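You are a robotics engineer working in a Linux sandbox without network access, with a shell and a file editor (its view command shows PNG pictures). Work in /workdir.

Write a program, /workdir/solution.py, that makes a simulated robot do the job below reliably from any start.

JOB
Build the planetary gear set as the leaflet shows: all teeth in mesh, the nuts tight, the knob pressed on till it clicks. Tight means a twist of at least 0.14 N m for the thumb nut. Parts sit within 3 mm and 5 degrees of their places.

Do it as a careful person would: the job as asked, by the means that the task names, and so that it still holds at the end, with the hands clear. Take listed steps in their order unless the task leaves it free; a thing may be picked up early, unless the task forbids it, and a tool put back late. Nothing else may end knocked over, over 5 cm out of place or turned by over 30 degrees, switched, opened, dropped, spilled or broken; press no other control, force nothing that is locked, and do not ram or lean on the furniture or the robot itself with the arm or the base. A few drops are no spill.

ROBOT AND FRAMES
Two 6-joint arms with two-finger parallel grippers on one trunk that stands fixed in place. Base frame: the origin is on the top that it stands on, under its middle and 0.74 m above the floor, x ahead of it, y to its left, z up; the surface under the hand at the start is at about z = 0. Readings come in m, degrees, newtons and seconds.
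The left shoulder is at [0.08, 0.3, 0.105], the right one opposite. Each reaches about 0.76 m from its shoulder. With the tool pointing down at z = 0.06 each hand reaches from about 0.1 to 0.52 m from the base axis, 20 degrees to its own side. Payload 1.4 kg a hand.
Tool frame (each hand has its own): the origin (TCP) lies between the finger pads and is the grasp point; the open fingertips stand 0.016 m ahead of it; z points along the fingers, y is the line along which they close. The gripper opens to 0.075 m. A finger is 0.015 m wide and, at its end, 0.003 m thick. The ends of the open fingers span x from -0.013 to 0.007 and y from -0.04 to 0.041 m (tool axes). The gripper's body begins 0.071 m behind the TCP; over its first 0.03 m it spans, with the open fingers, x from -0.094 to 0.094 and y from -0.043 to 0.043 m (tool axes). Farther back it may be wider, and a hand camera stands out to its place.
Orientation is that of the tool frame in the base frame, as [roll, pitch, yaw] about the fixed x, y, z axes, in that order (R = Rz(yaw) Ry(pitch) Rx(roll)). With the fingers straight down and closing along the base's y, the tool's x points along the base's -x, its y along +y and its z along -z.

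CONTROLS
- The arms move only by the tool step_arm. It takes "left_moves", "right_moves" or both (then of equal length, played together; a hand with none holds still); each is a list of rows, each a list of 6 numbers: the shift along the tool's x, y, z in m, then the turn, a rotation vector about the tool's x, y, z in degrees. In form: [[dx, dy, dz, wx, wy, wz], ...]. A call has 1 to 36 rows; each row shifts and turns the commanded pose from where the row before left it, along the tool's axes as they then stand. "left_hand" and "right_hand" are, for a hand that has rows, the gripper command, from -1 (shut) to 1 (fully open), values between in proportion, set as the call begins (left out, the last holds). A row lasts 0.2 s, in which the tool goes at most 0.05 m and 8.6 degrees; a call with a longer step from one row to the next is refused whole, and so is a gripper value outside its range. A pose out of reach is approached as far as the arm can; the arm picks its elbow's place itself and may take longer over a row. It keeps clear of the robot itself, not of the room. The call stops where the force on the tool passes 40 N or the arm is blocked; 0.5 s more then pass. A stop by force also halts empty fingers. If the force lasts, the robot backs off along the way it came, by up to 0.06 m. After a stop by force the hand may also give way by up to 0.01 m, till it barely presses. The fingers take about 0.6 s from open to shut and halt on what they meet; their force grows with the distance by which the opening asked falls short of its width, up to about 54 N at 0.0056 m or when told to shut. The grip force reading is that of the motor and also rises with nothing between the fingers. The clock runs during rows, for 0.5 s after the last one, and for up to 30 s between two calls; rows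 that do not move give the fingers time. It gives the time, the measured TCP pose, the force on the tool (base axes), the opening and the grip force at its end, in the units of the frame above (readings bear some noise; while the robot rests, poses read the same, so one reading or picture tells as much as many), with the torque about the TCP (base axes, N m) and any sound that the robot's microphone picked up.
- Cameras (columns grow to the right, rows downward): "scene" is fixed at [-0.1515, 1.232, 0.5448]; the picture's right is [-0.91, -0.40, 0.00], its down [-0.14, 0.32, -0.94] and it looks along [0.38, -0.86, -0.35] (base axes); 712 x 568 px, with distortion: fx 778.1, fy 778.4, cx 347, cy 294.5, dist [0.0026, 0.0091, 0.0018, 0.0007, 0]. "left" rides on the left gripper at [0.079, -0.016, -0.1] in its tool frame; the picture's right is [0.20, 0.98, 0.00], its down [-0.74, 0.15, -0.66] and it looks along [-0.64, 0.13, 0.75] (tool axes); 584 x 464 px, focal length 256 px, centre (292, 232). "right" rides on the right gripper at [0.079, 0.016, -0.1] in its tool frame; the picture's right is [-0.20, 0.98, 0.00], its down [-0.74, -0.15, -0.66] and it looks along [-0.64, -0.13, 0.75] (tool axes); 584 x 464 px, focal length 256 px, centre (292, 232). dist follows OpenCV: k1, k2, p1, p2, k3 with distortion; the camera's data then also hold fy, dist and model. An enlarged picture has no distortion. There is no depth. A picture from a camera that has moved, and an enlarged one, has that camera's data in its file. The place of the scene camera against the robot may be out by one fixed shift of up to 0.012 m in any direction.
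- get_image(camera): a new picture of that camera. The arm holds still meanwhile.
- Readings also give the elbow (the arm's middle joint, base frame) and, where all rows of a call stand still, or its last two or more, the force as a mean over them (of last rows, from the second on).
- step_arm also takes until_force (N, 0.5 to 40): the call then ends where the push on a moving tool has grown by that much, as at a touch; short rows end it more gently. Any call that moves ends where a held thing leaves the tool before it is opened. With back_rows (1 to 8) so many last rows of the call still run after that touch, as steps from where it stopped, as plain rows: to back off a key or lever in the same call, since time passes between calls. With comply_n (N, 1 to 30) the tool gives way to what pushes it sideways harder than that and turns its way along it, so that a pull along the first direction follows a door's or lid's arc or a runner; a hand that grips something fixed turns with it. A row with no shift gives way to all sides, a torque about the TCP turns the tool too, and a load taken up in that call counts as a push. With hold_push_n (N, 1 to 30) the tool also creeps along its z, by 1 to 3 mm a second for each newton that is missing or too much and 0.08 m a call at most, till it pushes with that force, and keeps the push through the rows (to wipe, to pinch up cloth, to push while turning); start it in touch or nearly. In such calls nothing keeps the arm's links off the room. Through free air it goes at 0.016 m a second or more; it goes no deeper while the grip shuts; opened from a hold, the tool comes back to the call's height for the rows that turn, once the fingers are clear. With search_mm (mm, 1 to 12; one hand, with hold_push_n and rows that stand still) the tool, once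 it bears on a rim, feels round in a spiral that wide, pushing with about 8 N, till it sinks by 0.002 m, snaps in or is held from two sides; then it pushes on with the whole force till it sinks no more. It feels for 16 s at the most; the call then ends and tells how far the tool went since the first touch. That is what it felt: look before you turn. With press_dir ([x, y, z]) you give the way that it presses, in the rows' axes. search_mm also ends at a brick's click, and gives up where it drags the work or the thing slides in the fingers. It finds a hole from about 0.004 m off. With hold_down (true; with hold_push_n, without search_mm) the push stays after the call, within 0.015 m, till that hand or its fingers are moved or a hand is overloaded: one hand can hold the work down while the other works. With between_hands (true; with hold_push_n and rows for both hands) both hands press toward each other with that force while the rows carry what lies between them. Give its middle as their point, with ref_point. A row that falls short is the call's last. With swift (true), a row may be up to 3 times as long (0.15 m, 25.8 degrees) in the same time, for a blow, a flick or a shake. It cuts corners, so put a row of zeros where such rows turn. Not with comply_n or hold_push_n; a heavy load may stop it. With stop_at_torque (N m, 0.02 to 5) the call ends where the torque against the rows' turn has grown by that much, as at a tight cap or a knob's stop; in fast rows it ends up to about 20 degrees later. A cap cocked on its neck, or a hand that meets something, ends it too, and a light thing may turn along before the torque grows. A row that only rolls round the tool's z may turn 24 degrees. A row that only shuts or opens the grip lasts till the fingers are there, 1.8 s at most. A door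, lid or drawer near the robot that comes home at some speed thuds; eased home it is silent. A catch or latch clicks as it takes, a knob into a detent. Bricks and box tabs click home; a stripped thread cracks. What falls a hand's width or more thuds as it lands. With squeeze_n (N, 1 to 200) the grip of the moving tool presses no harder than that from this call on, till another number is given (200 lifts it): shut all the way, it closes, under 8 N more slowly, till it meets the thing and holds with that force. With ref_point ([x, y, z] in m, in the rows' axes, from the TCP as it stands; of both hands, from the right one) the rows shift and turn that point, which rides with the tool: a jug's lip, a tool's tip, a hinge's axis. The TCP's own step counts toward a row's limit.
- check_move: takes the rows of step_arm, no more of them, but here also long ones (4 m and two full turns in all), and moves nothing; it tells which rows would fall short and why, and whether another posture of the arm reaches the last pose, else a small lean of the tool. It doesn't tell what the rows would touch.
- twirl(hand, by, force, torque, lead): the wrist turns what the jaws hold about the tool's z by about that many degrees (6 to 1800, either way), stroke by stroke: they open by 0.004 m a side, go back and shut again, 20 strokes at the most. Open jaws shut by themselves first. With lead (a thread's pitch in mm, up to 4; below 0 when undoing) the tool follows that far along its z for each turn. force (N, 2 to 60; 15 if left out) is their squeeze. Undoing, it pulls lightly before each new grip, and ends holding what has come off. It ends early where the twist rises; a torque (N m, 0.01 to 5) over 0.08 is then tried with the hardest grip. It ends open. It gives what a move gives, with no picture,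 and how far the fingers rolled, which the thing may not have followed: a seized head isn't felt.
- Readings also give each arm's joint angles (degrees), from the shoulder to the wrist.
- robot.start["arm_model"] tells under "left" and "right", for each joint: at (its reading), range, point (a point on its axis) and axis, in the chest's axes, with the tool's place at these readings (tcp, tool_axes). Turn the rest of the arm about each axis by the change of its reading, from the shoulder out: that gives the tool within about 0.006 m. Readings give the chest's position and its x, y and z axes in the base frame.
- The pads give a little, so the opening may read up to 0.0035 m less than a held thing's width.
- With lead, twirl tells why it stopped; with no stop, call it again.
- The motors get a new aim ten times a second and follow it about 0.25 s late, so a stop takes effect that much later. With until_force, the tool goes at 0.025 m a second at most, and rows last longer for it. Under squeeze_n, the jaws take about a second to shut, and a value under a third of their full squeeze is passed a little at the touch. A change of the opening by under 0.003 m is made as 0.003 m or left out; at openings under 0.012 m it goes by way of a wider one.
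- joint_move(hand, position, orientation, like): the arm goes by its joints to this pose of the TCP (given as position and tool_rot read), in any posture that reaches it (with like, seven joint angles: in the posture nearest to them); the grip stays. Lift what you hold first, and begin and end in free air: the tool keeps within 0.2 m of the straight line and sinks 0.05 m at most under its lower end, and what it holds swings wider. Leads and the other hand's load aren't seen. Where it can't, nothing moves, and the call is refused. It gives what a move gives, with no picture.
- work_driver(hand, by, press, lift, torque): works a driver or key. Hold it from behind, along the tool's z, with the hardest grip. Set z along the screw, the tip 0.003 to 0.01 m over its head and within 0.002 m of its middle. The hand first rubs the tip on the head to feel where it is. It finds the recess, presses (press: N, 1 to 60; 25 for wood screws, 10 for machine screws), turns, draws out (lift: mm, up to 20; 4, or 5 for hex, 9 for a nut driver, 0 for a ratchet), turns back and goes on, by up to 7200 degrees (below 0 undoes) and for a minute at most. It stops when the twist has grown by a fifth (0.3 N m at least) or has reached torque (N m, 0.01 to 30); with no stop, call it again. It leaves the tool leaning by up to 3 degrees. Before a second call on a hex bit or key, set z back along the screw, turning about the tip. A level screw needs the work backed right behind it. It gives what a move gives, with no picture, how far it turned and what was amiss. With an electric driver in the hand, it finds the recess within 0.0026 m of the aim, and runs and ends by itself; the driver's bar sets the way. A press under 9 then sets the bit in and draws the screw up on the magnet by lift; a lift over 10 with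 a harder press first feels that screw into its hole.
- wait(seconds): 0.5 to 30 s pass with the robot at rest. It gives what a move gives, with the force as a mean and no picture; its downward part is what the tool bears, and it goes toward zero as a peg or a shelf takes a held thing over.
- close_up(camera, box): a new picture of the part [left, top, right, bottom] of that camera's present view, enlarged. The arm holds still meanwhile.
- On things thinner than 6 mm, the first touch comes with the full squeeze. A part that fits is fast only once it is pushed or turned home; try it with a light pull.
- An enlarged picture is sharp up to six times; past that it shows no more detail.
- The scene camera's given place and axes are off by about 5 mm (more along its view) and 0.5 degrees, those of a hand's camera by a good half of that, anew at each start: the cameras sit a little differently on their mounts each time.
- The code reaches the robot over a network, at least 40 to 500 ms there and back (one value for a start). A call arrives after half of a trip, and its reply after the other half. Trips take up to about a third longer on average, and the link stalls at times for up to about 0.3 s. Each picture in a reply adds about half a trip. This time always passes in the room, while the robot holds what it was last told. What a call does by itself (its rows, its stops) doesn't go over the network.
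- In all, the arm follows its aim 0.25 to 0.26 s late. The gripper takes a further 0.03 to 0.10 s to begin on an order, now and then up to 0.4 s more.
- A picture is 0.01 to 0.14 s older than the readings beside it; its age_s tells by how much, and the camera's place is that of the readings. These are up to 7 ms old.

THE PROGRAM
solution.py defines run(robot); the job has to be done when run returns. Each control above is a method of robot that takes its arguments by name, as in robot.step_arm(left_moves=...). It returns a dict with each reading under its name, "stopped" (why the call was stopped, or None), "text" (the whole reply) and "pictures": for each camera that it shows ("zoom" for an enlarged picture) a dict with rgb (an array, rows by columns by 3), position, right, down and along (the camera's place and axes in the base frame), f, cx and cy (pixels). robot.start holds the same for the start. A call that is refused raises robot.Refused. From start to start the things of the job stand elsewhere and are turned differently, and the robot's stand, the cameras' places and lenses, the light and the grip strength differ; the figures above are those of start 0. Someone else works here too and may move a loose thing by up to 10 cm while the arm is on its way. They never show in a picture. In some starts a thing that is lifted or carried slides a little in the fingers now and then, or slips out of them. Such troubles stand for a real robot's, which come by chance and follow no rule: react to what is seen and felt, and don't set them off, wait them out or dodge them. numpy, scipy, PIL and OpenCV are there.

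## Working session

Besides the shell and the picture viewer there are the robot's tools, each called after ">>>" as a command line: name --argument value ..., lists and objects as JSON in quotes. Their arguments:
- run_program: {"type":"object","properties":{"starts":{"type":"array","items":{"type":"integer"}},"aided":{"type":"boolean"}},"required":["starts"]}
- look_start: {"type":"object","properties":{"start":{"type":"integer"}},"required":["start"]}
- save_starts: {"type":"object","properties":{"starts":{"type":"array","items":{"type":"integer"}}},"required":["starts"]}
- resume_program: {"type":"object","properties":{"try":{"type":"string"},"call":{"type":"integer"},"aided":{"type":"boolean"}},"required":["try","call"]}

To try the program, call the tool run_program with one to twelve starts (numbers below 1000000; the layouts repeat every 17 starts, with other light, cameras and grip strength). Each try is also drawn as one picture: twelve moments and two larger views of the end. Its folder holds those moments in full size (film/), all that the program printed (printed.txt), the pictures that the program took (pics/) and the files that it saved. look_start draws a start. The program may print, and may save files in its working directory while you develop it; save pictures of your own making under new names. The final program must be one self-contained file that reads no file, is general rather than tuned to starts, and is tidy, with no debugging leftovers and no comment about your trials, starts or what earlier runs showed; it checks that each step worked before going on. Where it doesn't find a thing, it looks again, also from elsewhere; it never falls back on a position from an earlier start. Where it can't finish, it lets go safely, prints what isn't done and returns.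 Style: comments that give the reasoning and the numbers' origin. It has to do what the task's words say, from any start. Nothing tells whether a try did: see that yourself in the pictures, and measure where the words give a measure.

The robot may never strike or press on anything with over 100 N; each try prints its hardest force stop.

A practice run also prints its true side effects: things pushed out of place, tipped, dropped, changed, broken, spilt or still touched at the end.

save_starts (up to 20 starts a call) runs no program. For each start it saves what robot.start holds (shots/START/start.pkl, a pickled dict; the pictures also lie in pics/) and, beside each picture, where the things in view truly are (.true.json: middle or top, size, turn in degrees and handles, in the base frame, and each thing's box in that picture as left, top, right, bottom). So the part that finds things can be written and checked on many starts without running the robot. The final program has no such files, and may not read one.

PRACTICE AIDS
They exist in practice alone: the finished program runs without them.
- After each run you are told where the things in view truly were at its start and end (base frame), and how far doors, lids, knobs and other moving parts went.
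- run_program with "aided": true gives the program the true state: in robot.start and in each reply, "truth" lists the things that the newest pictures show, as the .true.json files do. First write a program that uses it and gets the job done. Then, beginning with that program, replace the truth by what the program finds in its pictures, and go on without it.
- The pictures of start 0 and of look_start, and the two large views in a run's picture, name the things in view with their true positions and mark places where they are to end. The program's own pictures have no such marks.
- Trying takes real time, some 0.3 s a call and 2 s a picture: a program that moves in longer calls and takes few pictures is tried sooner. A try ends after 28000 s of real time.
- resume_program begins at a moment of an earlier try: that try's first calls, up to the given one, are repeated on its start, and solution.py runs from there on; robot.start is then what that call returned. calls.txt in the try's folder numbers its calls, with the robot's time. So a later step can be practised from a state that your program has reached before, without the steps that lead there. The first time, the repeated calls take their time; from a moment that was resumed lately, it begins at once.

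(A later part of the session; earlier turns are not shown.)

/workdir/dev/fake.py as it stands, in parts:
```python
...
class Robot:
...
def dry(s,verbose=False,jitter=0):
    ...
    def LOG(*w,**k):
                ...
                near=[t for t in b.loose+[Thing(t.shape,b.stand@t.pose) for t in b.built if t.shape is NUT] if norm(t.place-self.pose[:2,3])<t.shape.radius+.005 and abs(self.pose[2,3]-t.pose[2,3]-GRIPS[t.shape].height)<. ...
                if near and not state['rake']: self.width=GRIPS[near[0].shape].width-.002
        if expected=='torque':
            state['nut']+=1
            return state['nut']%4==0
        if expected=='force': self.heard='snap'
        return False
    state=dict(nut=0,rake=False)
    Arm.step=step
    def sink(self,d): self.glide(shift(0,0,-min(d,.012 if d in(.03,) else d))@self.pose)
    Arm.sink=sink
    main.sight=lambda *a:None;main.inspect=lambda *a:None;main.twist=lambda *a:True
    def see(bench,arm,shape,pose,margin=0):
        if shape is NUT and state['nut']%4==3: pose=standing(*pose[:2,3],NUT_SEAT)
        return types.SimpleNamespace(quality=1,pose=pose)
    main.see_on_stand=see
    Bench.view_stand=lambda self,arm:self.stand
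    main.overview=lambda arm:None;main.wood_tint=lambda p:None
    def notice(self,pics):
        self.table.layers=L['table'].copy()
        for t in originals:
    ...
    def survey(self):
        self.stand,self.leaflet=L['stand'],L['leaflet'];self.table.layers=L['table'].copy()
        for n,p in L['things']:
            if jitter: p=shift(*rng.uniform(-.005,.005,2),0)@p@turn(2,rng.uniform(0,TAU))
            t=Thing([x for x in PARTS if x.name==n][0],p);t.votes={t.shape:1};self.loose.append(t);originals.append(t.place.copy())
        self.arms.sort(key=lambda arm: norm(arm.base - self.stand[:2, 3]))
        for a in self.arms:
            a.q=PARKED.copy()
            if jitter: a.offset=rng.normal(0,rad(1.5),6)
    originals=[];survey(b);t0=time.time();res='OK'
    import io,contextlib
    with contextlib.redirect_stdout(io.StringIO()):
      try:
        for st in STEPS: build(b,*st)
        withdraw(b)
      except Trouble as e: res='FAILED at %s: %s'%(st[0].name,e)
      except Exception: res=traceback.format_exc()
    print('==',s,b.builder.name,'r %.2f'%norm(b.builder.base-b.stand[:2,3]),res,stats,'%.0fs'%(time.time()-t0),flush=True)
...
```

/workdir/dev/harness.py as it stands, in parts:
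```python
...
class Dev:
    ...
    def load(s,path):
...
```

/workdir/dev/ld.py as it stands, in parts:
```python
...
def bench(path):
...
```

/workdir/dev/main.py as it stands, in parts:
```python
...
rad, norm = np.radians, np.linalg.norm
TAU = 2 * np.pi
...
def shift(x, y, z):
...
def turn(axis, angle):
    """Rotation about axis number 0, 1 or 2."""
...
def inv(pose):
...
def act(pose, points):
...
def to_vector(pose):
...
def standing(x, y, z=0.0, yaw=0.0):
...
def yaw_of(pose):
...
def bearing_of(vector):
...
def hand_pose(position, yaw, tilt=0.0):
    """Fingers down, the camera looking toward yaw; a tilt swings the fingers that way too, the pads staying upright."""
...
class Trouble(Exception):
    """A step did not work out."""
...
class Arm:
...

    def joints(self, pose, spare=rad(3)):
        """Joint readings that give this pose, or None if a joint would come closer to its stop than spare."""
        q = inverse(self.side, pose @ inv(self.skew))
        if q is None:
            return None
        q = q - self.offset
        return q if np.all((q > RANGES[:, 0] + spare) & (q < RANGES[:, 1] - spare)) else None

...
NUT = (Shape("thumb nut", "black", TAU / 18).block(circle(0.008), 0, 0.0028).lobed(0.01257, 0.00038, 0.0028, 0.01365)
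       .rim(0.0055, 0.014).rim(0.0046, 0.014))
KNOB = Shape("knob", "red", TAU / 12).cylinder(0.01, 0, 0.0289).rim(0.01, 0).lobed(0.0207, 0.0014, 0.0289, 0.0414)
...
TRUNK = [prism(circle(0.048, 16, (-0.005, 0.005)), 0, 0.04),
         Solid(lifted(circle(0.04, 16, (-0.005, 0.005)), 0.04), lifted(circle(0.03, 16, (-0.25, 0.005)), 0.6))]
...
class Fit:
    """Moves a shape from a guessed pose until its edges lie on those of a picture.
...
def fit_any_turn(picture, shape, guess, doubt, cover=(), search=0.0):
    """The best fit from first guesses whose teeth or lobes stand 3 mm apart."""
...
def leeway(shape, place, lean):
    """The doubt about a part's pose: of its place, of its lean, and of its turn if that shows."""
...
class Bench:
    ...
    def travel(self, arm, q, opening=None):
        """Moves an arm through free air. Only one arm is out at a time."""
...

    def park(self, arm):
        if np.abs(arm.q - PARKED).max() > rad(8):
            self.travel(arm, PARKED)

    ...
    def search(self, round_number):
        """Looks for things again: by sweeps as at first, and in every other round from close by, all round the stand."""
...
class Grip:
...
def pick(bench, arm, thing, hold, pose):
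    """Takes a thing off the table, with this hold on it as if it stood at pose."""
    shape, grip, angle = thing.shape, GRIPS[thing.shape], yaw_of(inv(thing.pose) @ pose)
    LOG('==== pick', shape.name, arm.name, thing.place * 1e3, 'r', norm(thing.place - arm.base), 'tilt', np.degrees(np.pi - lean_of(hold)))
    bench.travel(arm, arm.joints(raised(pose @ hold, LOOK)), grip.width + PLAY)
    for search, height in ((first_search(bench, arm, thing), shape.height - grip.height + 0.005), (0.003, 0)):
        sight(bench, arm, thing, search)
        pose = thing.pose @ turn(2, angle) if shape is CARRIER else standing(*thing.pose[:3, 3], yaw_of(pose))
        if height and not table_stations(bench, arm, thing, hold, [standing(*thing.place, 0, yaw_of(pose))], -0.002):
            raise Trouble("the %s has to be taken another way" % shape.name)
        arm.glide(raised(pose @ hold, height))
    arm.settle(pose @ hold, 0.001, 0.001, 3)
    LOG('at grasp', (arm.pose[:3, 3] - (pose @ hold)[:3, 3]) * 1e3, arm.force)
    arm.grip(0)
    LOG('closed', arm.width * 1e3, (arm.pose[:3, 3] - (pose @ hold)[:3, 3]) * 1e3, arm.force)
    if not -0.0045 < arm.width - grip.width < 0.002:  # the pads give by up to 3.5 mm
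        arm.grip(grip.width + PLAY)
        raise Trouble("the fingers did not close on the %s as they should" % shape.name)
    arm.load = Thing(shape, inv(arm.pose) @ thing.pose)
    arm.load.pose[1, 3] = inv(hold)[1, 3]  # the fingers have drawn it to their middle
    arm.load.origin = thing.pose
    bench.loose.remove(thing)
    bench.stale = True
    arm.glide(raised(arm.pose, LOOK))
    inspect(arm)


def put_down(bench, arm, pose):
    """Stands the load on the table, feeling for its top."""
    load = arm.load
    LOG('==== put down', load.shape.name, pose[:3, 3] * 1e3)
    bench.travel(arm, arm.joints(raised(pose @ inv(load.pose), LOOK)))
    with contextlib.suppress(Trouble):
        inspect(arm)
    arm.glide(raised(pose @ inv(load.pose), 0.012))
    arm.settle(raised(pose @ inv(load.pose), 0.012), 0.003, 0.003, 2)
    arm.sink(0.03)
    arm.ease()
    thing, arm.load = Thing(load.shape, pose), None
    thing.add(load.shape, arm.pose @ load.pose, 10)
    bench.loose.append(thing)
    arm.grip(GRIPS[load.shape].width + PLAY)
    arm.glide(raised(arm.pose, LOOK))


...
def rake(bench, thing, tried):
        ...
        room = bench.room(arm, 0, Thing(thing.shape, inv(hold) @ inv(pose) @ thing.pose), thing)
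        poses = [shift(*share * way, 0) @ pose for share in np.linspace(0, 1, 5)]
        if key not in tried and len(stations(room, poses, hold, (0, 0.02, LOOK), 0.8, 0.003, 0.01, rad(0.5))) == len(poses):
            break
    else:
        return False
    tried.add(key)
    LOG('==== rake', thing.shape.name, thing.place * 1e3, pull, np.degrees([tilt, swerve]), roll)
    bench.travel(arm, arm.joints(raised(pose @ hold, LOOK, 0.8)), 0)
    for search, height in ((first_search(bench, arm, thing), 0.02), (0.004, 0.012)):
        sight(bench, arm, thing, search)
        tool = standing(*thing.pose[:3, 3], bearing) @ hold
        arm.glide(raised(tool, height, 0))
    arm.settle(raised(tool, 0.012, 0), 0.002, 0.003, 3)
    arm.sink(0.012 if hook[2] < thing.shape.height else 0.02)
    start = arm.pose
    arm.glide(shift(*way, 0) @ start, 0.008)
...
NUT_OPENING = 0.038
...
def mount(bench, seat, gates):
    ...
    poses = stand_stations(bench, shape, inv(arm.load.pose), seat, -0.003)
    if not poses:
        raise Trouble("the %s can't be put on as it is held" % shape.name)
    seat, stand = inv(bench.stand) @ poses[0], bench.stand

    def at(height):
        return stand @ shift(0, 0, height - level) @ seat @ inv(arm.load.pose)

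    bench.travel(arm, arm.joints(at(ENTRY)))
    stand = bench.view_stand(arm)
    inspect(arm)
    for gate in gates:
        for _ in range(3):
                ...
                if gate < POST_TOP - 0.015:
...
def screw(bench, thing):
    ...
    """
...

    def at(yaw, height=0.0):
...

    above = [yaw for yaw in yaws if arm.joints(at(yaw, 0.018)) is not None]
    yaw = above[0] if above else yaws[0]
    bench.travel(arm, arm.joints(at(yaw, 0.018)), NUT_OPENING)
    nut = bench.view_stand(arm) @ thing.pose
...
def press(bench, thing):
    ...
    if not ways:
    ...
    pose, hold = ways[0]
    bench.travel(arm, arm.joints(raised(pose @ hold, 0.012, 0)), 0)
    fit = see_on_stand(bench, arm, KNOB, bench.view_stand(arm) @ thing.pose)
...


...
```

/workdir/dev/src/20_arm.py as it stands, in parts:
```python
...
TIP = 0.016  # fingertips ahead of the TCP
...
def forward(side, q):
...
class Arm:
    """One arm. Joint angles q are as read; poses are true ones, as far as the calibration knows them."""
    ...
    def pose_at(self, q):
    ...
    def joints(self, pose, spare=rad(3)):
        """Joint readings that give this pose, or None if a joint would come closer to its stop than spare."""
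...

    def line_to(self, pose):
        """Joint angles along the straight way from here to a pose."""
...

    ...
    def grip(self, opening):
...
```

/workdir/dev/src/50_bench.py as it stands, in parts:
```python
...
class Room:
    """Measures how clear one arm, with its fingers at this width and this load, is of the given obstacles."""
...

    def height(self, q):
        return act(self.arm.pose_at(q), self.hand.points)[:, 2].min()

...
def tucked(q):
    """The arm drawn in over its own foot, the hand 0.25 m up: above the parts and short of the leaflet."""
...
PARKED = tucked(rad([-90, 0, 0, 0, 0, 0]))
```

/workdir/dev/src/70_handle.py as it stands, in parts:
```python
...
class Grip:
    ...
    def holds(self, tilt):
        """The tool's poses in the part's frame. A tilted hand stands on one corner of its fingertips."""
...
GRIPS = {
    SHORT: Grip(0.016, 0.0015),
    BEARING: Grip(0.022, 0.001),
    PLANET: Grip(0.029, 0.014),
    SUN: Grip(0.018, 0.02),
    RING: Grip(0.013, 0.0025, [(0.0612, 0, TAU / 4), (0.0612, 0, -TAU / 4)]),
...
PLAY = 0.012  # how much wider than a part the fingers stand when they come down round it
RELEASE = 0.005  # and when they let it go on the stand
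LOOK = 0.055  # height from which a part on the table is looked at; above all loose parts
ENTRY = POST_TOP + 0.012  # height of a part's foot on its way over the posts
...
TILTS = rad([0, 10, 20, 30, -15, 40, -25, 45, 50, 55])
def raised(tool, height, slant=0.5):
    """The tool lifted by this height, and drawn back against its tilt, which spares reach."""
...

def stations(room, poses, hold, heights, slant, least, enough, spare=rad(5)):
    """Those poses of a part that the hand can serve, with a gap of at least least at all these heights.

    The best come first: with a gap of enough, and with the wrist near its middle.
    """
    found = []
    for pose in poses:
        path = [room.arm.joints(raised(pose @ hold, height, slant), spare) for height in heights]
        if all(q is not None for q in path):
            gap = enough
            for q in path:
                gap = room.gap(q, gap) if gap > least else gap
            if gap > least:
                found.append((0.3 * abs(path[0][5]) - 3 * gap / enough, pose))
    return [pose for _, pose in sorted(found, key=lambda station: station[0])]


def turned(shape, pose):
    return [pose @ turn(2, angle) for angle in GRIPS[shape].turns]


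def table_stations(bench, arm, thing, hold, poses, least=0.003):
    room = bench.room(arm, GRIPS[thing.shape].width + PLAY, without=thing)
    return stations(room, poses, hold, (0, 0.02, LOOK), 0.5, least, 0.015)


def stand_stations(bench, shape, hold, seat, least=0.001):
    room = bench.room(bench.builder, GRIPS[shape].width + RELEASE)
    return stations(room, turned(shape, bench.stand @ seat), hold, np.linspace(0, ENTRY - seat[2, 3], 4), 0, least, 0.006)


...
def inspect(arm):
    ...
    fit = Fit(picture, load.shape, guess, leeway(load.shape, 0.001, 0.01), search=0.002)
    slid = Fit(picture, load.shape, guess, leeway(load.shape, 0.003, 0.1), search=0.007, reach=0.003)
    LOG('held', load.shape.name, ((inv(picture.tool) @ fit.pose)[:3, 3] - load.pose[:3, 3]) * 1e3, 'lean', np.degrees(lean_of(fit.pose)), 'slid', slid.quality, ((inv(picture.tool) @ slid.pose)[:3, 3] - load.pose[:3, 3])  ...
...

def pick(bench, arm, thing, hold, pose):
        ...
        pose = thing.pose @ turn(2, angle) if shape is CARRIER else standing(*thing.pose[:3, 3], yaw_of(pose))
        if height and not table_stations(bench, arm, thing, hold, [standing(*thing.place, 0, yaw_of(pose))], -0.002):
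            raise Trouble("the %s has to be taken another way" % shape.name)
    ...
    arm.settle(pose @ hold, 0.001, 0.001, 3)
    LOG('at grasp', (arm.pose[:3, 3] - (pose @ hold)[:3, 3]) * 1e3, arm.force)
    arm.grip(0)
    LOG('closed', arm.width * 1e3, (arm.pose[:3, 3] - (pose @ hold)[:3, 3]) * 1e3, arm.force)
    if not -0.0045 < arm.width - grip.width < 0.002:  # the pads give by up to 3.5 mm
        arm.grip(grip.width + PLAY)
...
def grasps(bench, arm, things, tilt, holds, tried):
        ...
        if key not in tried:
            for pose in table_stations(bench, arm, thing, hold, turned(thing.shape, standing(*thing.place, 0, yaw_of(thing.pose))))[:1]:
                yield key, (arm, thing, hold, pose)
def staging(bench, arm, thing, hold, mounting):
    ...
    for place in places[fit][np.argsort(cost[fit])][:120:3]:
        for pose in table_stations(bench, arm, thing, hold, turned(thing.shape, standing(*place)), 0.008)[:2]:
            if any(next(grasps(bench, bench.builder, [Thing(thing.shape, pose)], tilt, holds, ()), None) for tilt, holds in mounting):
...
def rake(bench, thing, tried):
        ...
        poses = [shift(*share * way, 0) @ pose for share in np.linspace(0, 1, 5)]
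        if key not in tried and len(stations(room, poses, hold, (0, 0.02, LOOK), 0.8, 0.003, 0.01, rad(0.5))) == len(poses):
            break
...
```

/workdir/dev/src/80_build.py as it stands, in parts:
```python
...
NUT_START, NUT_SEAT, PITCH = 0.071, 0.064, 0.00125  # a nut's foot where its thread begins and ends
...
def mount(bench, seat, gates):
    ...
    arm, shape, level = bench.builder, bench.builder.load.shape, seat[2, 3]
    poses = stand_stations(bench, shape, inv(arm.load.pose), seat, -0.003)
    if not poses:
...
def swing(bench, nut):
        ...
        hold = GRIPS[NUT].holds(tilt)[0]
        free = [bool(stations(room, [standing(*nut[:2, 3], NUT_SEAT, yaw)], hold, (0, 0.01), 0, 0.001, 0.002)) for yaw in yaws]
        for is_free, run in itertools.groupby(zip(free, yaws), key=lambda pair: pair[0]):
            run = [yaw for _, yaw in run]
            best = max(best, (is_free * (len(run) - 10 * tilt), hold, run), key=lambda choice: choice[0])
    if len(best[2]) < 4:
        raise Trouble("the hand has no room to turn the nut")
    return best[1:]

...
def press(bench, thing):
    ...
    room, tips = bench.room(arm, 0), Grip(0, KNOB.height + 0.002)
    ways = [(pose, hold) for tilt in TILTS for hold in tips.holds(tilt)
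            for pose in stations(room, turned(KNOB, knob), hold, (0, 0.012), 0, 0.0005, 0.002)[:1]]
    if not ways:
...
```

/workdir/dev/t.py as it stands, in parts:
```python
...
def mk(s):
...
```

```bash
cd /workdir/dev; python - <<'EOF'
p='src/20_arm.py';s=open(p).read()
s=s.replace('''    def line_to(self, pose):''','''    def permits(self, path):
        """Whether the robot's guard against meeting itself would let the arm follow these joint angles."""
        path = [self.q] + path
        poses = [forward(self.side, a + (b - a) * k / 5) for a, b in zip(path, path[1:]) for k in range(5)]
        poses.append(forward(self.side, path[-1]))
        rows = [(to_vector(inv(a) @ b) * np.repeat([1, 180 / np.pi], 3)).tolist() for a, b in zip(poses, poses[1:])]
        try:
            return self.name + " hand would fall short" not in self.robot.check_move(**{self.name + "_moves": rows})
        except self.robot.Refused:
            return False

    def line_to(self, pose):''')
open(p,'w').write(s)
p='src/50_bench.py';s=open(p).read()
s=s.replace('''    def height(self, q):''','''    def cramped(self, q):
        """Whether the hand is so near its own shoulder that the robot's guard may stop it."""
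        return norm(act(self.arm.pose_at(q), self.bulk)[:, :2] - self.arm.base, axis=1).min() < 0.095

    def height(self, q):''')
open(p,'w').write(s)
p='src/70_handle.py';s=open(p).read()
a=s.index('def stations(');b=s.index('def turned(')
s=s[:a]+'''def stations(room, poses, hold, heights, slant, least, enough, spare=rad(5)):
    """Yields those poses of a part that the hand can serve, with a gap of at least least at all these heights.

    The best come first: with a gap of enough, and with the wrist near its middle.
    """
    found = []
    for pose in poses:
        path = [room.arm.joints(raised(pose @ hold, height, slant), spare) for height in heights]
        if all(q is not None for q in path):
            gap = enough
            for q in path:
                gap = room.gap(q, gap) if gap > least else gap
            if gap > least:
                found.append((0.3 * abs(path[0][5]) - 3 * gap / enough, pose, path))
    for _, pose, path in sorted(found, key=lambda station: station[0]):
        if not any(map(room.cramped, path)) or room.arm.permits([tucked(path[-1]), path[-1], path[0]]):
            yield pose


def some(found, count=1):
    return list(itertools.islice(found, count))


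'''+s[b:]
s=s.replace('''def table_stations(bench, arm, thing, hold, poses, least=0.003):
    room = bench.room(arm, GRIPS[thing.shape].width + PLAY, without=thing)
    return stations(room, poses, hold, (0, 0.02, LOOK), 0.5, least, 0.015)''','''def table_stations(bench, arm, thing, hold, poses, least=0.003, spare=rad(5)):
    room = bench.room(arm, GRIPS[thing.shape].width + PLAY, without=thing)
    return stations(room, poses, hold, (0, 0.02, LOOK), 0.5, least, 0.015, spare)''')
s=s.replace('''def stand_stations(bench, shape, hold, seat, least=0.001):
    room = bench.room(bench.builder, GRIPS[shape].width + RELEASE)
    return stations(room, turned(shape, bench.stand @ seat), hold, np.linspace(0, ENTRY - seat[2, 3], 4), 0, least, 0.006)''','''def stand_stations(bench, shape, hold, seat, least=0.001, spare=rad(6)):
    room = bench.room(bench.builder, GRIPS[shape].width + RELEASE)
    heights = np.linspace(0, ENTRY - seat[2, 3], 4)
    return some(stations(room, turned(shape, bench.stand @ seat), hold, heights, 0, least, 0.006, spare))''')
s=s.replace('''        if height and not table_stations(bench, arm, thing, hold, [standing(*thing.place, 0, yaw_of(pose))], -0.002):''','''        if height and not some(table_stations(bench, arm, thing, hold, [standing(*thing.place, 0, yaw_of(pose))], -0.002, 0)):''')
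s=s.replace('''            for pose in table_stations(bench, arm, thing, hold, turned(thing.shape, standing(*thing.place, 0, yaw_of(thing.pose))))[:1]:''','''            for pose in some(table_stations(bench, arm, thing, hold, turned(thing.shape, standing(*thing.place, 0, yaw_of(thing.pose))))):''')
s=s.replace('''for pose in table_stations(bench, arm, thing, hold, turned(thing.shape, standing(*place)), 0.008)[:2]:''','''for pose in some(table_stations(bench, arm, thing, hold, turned(thing.shape, standing(*place)), 0.008), 2):''')
s=s.replace('''len(stations(room, poses, hold, (0, 0.02, LOOK), 0.8, 0.003, 0.01, rad(0.5))) == len(poses)''','''all(some(stations(room, [pose], hold, (0, 0.02, LOOK), 0.8, 0.003, 0.01, rad(0.5))) for pose in poses)''')
s=s.replace('''    slid = Fit(picture, load.shape, guess, leeway(load.shape, 0.003, 0.1), search=0.007, reach=0.003)''','''    slid = fit_any_turn(picture, load.shape, guess, leeway(load.shape, 0.004, 0.1), search=0.007)''')
s=s.replace('''    if not -0.0045 < arm.width - grip.width < 0.002:''','''    if not -0.0045 < arm.width - grip.width < 0.002:''')
s=s.replace('''    LOG('at grasp', (arm.pose[:3, 3] - (pose @ hold)[:3, 3]) * 1e3, arm.force)
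''','''    LOG('at grasp', (arm.pose[:3, 3] - (pose @ hold)[:3, 3]) * 1e3, arm.force)
    if norm((arm.pose - pose @ hold)[:3, 3]) > 0.005:
        raise Trouble("the fingers do not get down round the %s" % shape.name)
''')
open(p,'w').write(s)
p='src/80_build.py';s=open(p).read()
s=s.replace("poses = stand_stations(bench, shape, inv(arm.load.pose), seat, -0.003)","poses = stand_stations(bench, shape, inv(arm.load.pose), seat, -0.003, rad(3))")
s=s.replace("free = [bool(stations(room, [standing(*nut[:2, 3], NUT_SEAT, yaw)], hold, (0, 0.01), 0, 0.001, 0.002)) for yaw in yaws]","free = [bool(some(stations(room, [standing(*nut[:2, 3], NUT_SEAT, yaw)], hold, (0, 0.01), 0, 0.001, 0.002))) for yaw in yaws]")
s=s.replace("""            best = max(best, (is_free * (len(run) - 10 * tilt), hold, run), key=lambda choice: choice[0])
""","""            best = max(best, (is_free * (len(run) - 10 * tilt), hold, run), key=lambda choice: choice[0])
        if len(best[2]) > 26:
            break
""")
s=s.replace("""    ways = [(pose, hold) for tilt in TILTS for hold in tips.holds(tilt)
            for pose in stations(room, turned(KNOB, knob), hold, (0, 0.012), 0, 0.0005, 0.002)[:1]]""","""    ways = some((pose, hold) for tilt in TILTS for hold in tips.holds(tilt)
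                for pose in stations(room, turned(KNOB, knob), hold, (0, 0.012), 0, 0.0005, 0.002))""")
open(p,'w').write(s)
p='fake.py';s=open(p).read()
s=s.replace("    Arm.step=step\n","""    Arm.step=step
    def permits(self,path):
        stats['checks']=stats.get('checks',0)+1;room=Room(self,[(TRUNK,np.eye(4))],.038);return all(room.gap(q)>.008 for q in path)
    Arm.permits=permits
""")
open(p,'w').write(s)
EOF
sh build.sh; cat > t2.py <<'EOF'
from t import *
b=mk(11);t=[t for t in b.loose if t.shape is NUT][0];a=b.builder;a.q=PARKED.copy()
be=bearing_of(t.place-a.base)+np.pi
hold=hand_pose((-.004,0,.014),0,rad(25))@turn(2,TAU/4)@shift(0,0,-TIP)
q=a.joints(raised(standing(*t.place,0,be)@hold,LOOK,.8),0);print(np.degrees(q))
room=b.room(a,0)
for sh in np.linspace(0,1,11): x=tucked(q)+sh*(q-tucked(q));print(round(room.gap(x)*1e3),round(room.height(x)*1e3),end=' | ')
EOF
python t2.py; grep -h " held " ../runs/025*/log.txt | python -c "
import sys,re,numpy as np
for l in sys.stdin:
    v=np.array(re.search(r'\[(.*?)\]',l)[1].split(),float)
    if np.linalg.norm(v)>2.2 and 'ring gear' not in l: print(l[:140].strip())"
```

```text
[ -6.07013307  -7.80324846 126.48978868  85.75809442  95.4090633
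  78.28416887]
30 234 | 30 212 | 30 190 | 30 170 | 30 151 | 30 133 | 30 116 | 30 102 | 30 88 | 30 77 | 30 68 | 726 held long spacer [-0.7  0.2  2.1] lean 2.07 slid 0.784 [-0.9  0.2  2.5] 2.36 q0.80 n89 #139
```

```bash
cd /workdir/dev; python - <<'EOF'
s=open('fake.py').read()
s=s.replace("    originals=[];survey(b)","""    if not hasattr(Room,'route0'): Room.route0=Room.route
    def route(self,goal):
        r=Room.route0(self,goal)
        if r is None: events.append('NO ROUTE %s -> %s gaps %.0f %.0f heights %.0f %.0f'%(np.degrees(self.arm.q).round(),np.degrees(goal).round(),self.gap(self.arm.q)*1e3,self.gap(goal)*1e3,self.height(self.arm.q)*1e3,self.height(goal)*1e3))
        return r
    Room.route=route
    originals=[];survey(b)""")
open('fake.py','w').write(s)
EOF
export OMP_NUM_THREADS=1; (timeout 550 python fake.py "[2]" > f0.txt 2>&1 &) ; timeout 550 python fake.py "[11,4,9]" > f1.txt 2>&1; sleep 2; cat f0.txt f1.txt | cut -c1-190 | grep -v knob
```

```text
     ==== screw 217.50 10.00
     ==== screw 232.50 0.00
     ==== rake thumb nut [ 749. -629.] 0.10 [64.  0.] 1
     ==== pick thumb nut right [ 658. -586.] r 0.66 tilt 45.00
     ==== put down thumb nut [ 300. -480.    0.]
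     ==== screw 232.50 10.00
== 11 left r 0.28 FAILED at thumb nut: it did not work out in 16 tries {'calls': 457, 'rows': 2719, 'checks': 5} 44s
     ==== screw 247.50 0.00
     ==== screw 247.50 0.00
     ==== rake thumb nut [152. 289.] 0.10 [25.  0.] 1
     TROUBLE the left arm has no free way
== 4 right r 0.29 OK {'calls': 342, 'rows': 2328, 'checks': 21} 29s
     ==== pick planet gear left [142. 226.] r 0.11 tilt 10.00
     ==== put down planet gear [100.   0.   0.]
     ==== pick ring gear right [ 703. -347.] r 0.64 tilt 40.00
     ==== put down ring gear [ 300. -480.    0.]
     ==== screw 247.50 0.00
     ==== screw 247.50 0.00
     ==== screw 247.50 0.00
== 9 right r 0.17 OK {'calls': 349, 'rows': 2310, 'checks': 218} 32s
     ==== rake ring gear [ 749. -456.] 0.10 [45. 25.] 1
     ==== pick ring gear right [ 651. -477.] r 0.62 tilt 40.00
     ==== put down ring gear [ 360. -280.    0.]
     ==== pick carrier right [ 568. -553.] r 0.57 tilt 40.00
     ==== put down carrier [ 360. -320.    0.]
     ==== screw 90.00 0.00
     ==== screw 247.50 0.00
     ==== screw 247.50 0.00
```

```bash
cd /workdir/dev; python - <<'EOF'
import re
p='src/60_world.py';s=open(p).read()
s=s.replace('''    def park(self, arm):''','''    def reach(self, arm, pose, opening=None):
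        self.travel(arm, arm.joints(pose, 0), opening)

    def park(self, arm):''')
open(p,'w').write(s)
p='src/70_handle.py';s=open(p).read()
s=s.replace('bench.travel(arm, arm.joints(raised(pose @ hold, LOOK)), grip.width + PLAY)','bench.reach(arm, raised(pose @ hold, LOOK), grip.width + PLAY)')
s=s.replace('bench.travel(arm, arm.joints(raised(pose @ inv(load.pose), LOOK)))','bench.reach(arm, raised(pose @ inv(load.pose), LOOK))')
s=s.replace('bench.travel(arm, arm.joints(raised(pose @ hold, LOOK, 0.8)), 0)','bench.reach(arm, raised(pose @ hold, LOOK, 0.8), 0)')
open(p,'w').write(s)
p='src/80_build.py';s=open(p).read()
s=s.replace('bench.travel(arm, arm.joints(at(ENTRY)))','bench.reach(arm, at(ENTRY))')
s=s.replace('bench.travel(arm, arm.joints(at(yaw, 0.018)), NUT_OPENING)','bench.reach(arm, at(yaw, 0.018), NUT_OPENING)')
s=s.replace('bench.travel(arm, arm.joints(raised(pose @ hold, 0.012, 0)), 0)','bench.reach(arm, raised(pose @ hold, 0.012, 0), 0)')
s=s.replace('if arm.joints(at(yaw, 0.018)) is not None','if arm.joints(at(yaw, 0.018), rad(3)) is not None')
open(p,'w').write(s)
p='src/20_arm.py';s=open(p).read()
s=s.replace('def joints(self, pose, spare=rad(3)):','def joints(self, pose, spare):')
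open(p,'w').write(s)
EOF
sh build.sh; grep -n "joints(" main.py | cut -c1-170; timeout 550 python fake.py "[11]" | grep -v knob
```

```text
191:    def joints(self, pose, spare):
253:        return [self.joints(between(start, pose, (k + 1) / count), rad(-2)) for k in range(count)]
1029:        q = arm.joints(pose, rad(8)) if pose[2, 3] > 0.13 and len(found) < count else None
1101:        self.travel(arm, arm.joints(pose, 0), opening)
1289:        path = [room.arm.joints(raised(pose @ hold, height, slant), spare) for height in heights]
1551:        path.append(arm.joints(aside @ pivot @ turn(2, swing * np.sin(0.75 * phase)) @ inv(pivot) @ start, rad(-2)))
1713:    above = [yaw for yaw in yaws if arm.joints(at(yaw, 0.018), rad(3)) is not None]
1719:        arm.follow([arm.joints(at(back, 0.001), rad(-2)) for back in yaws[::-1] if back >= yaw], rest=1)
1731:        stroke = [arm.joints(at(yaw, PITCH * (yaw - yaws[0]) / TAU - 0.001), rad(-2)) for yaw in yaws[1:]]
1752:        q = arm.joints(pivot @ turn(2, rad(-3)) @ inv(pivot) @ arm.pose, rad(1))
== 11 left r 0.28 OK {'calls': 291, 'rows': 2040, 'checks': 5} 29s
     ==== screw 247.50 0.00
     ==== screw 247.50 0.00
     ==== rake thumb nut [152. 289.] 0.10 [25.  0.] 1
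     ==== screw 247.50 0.00
```

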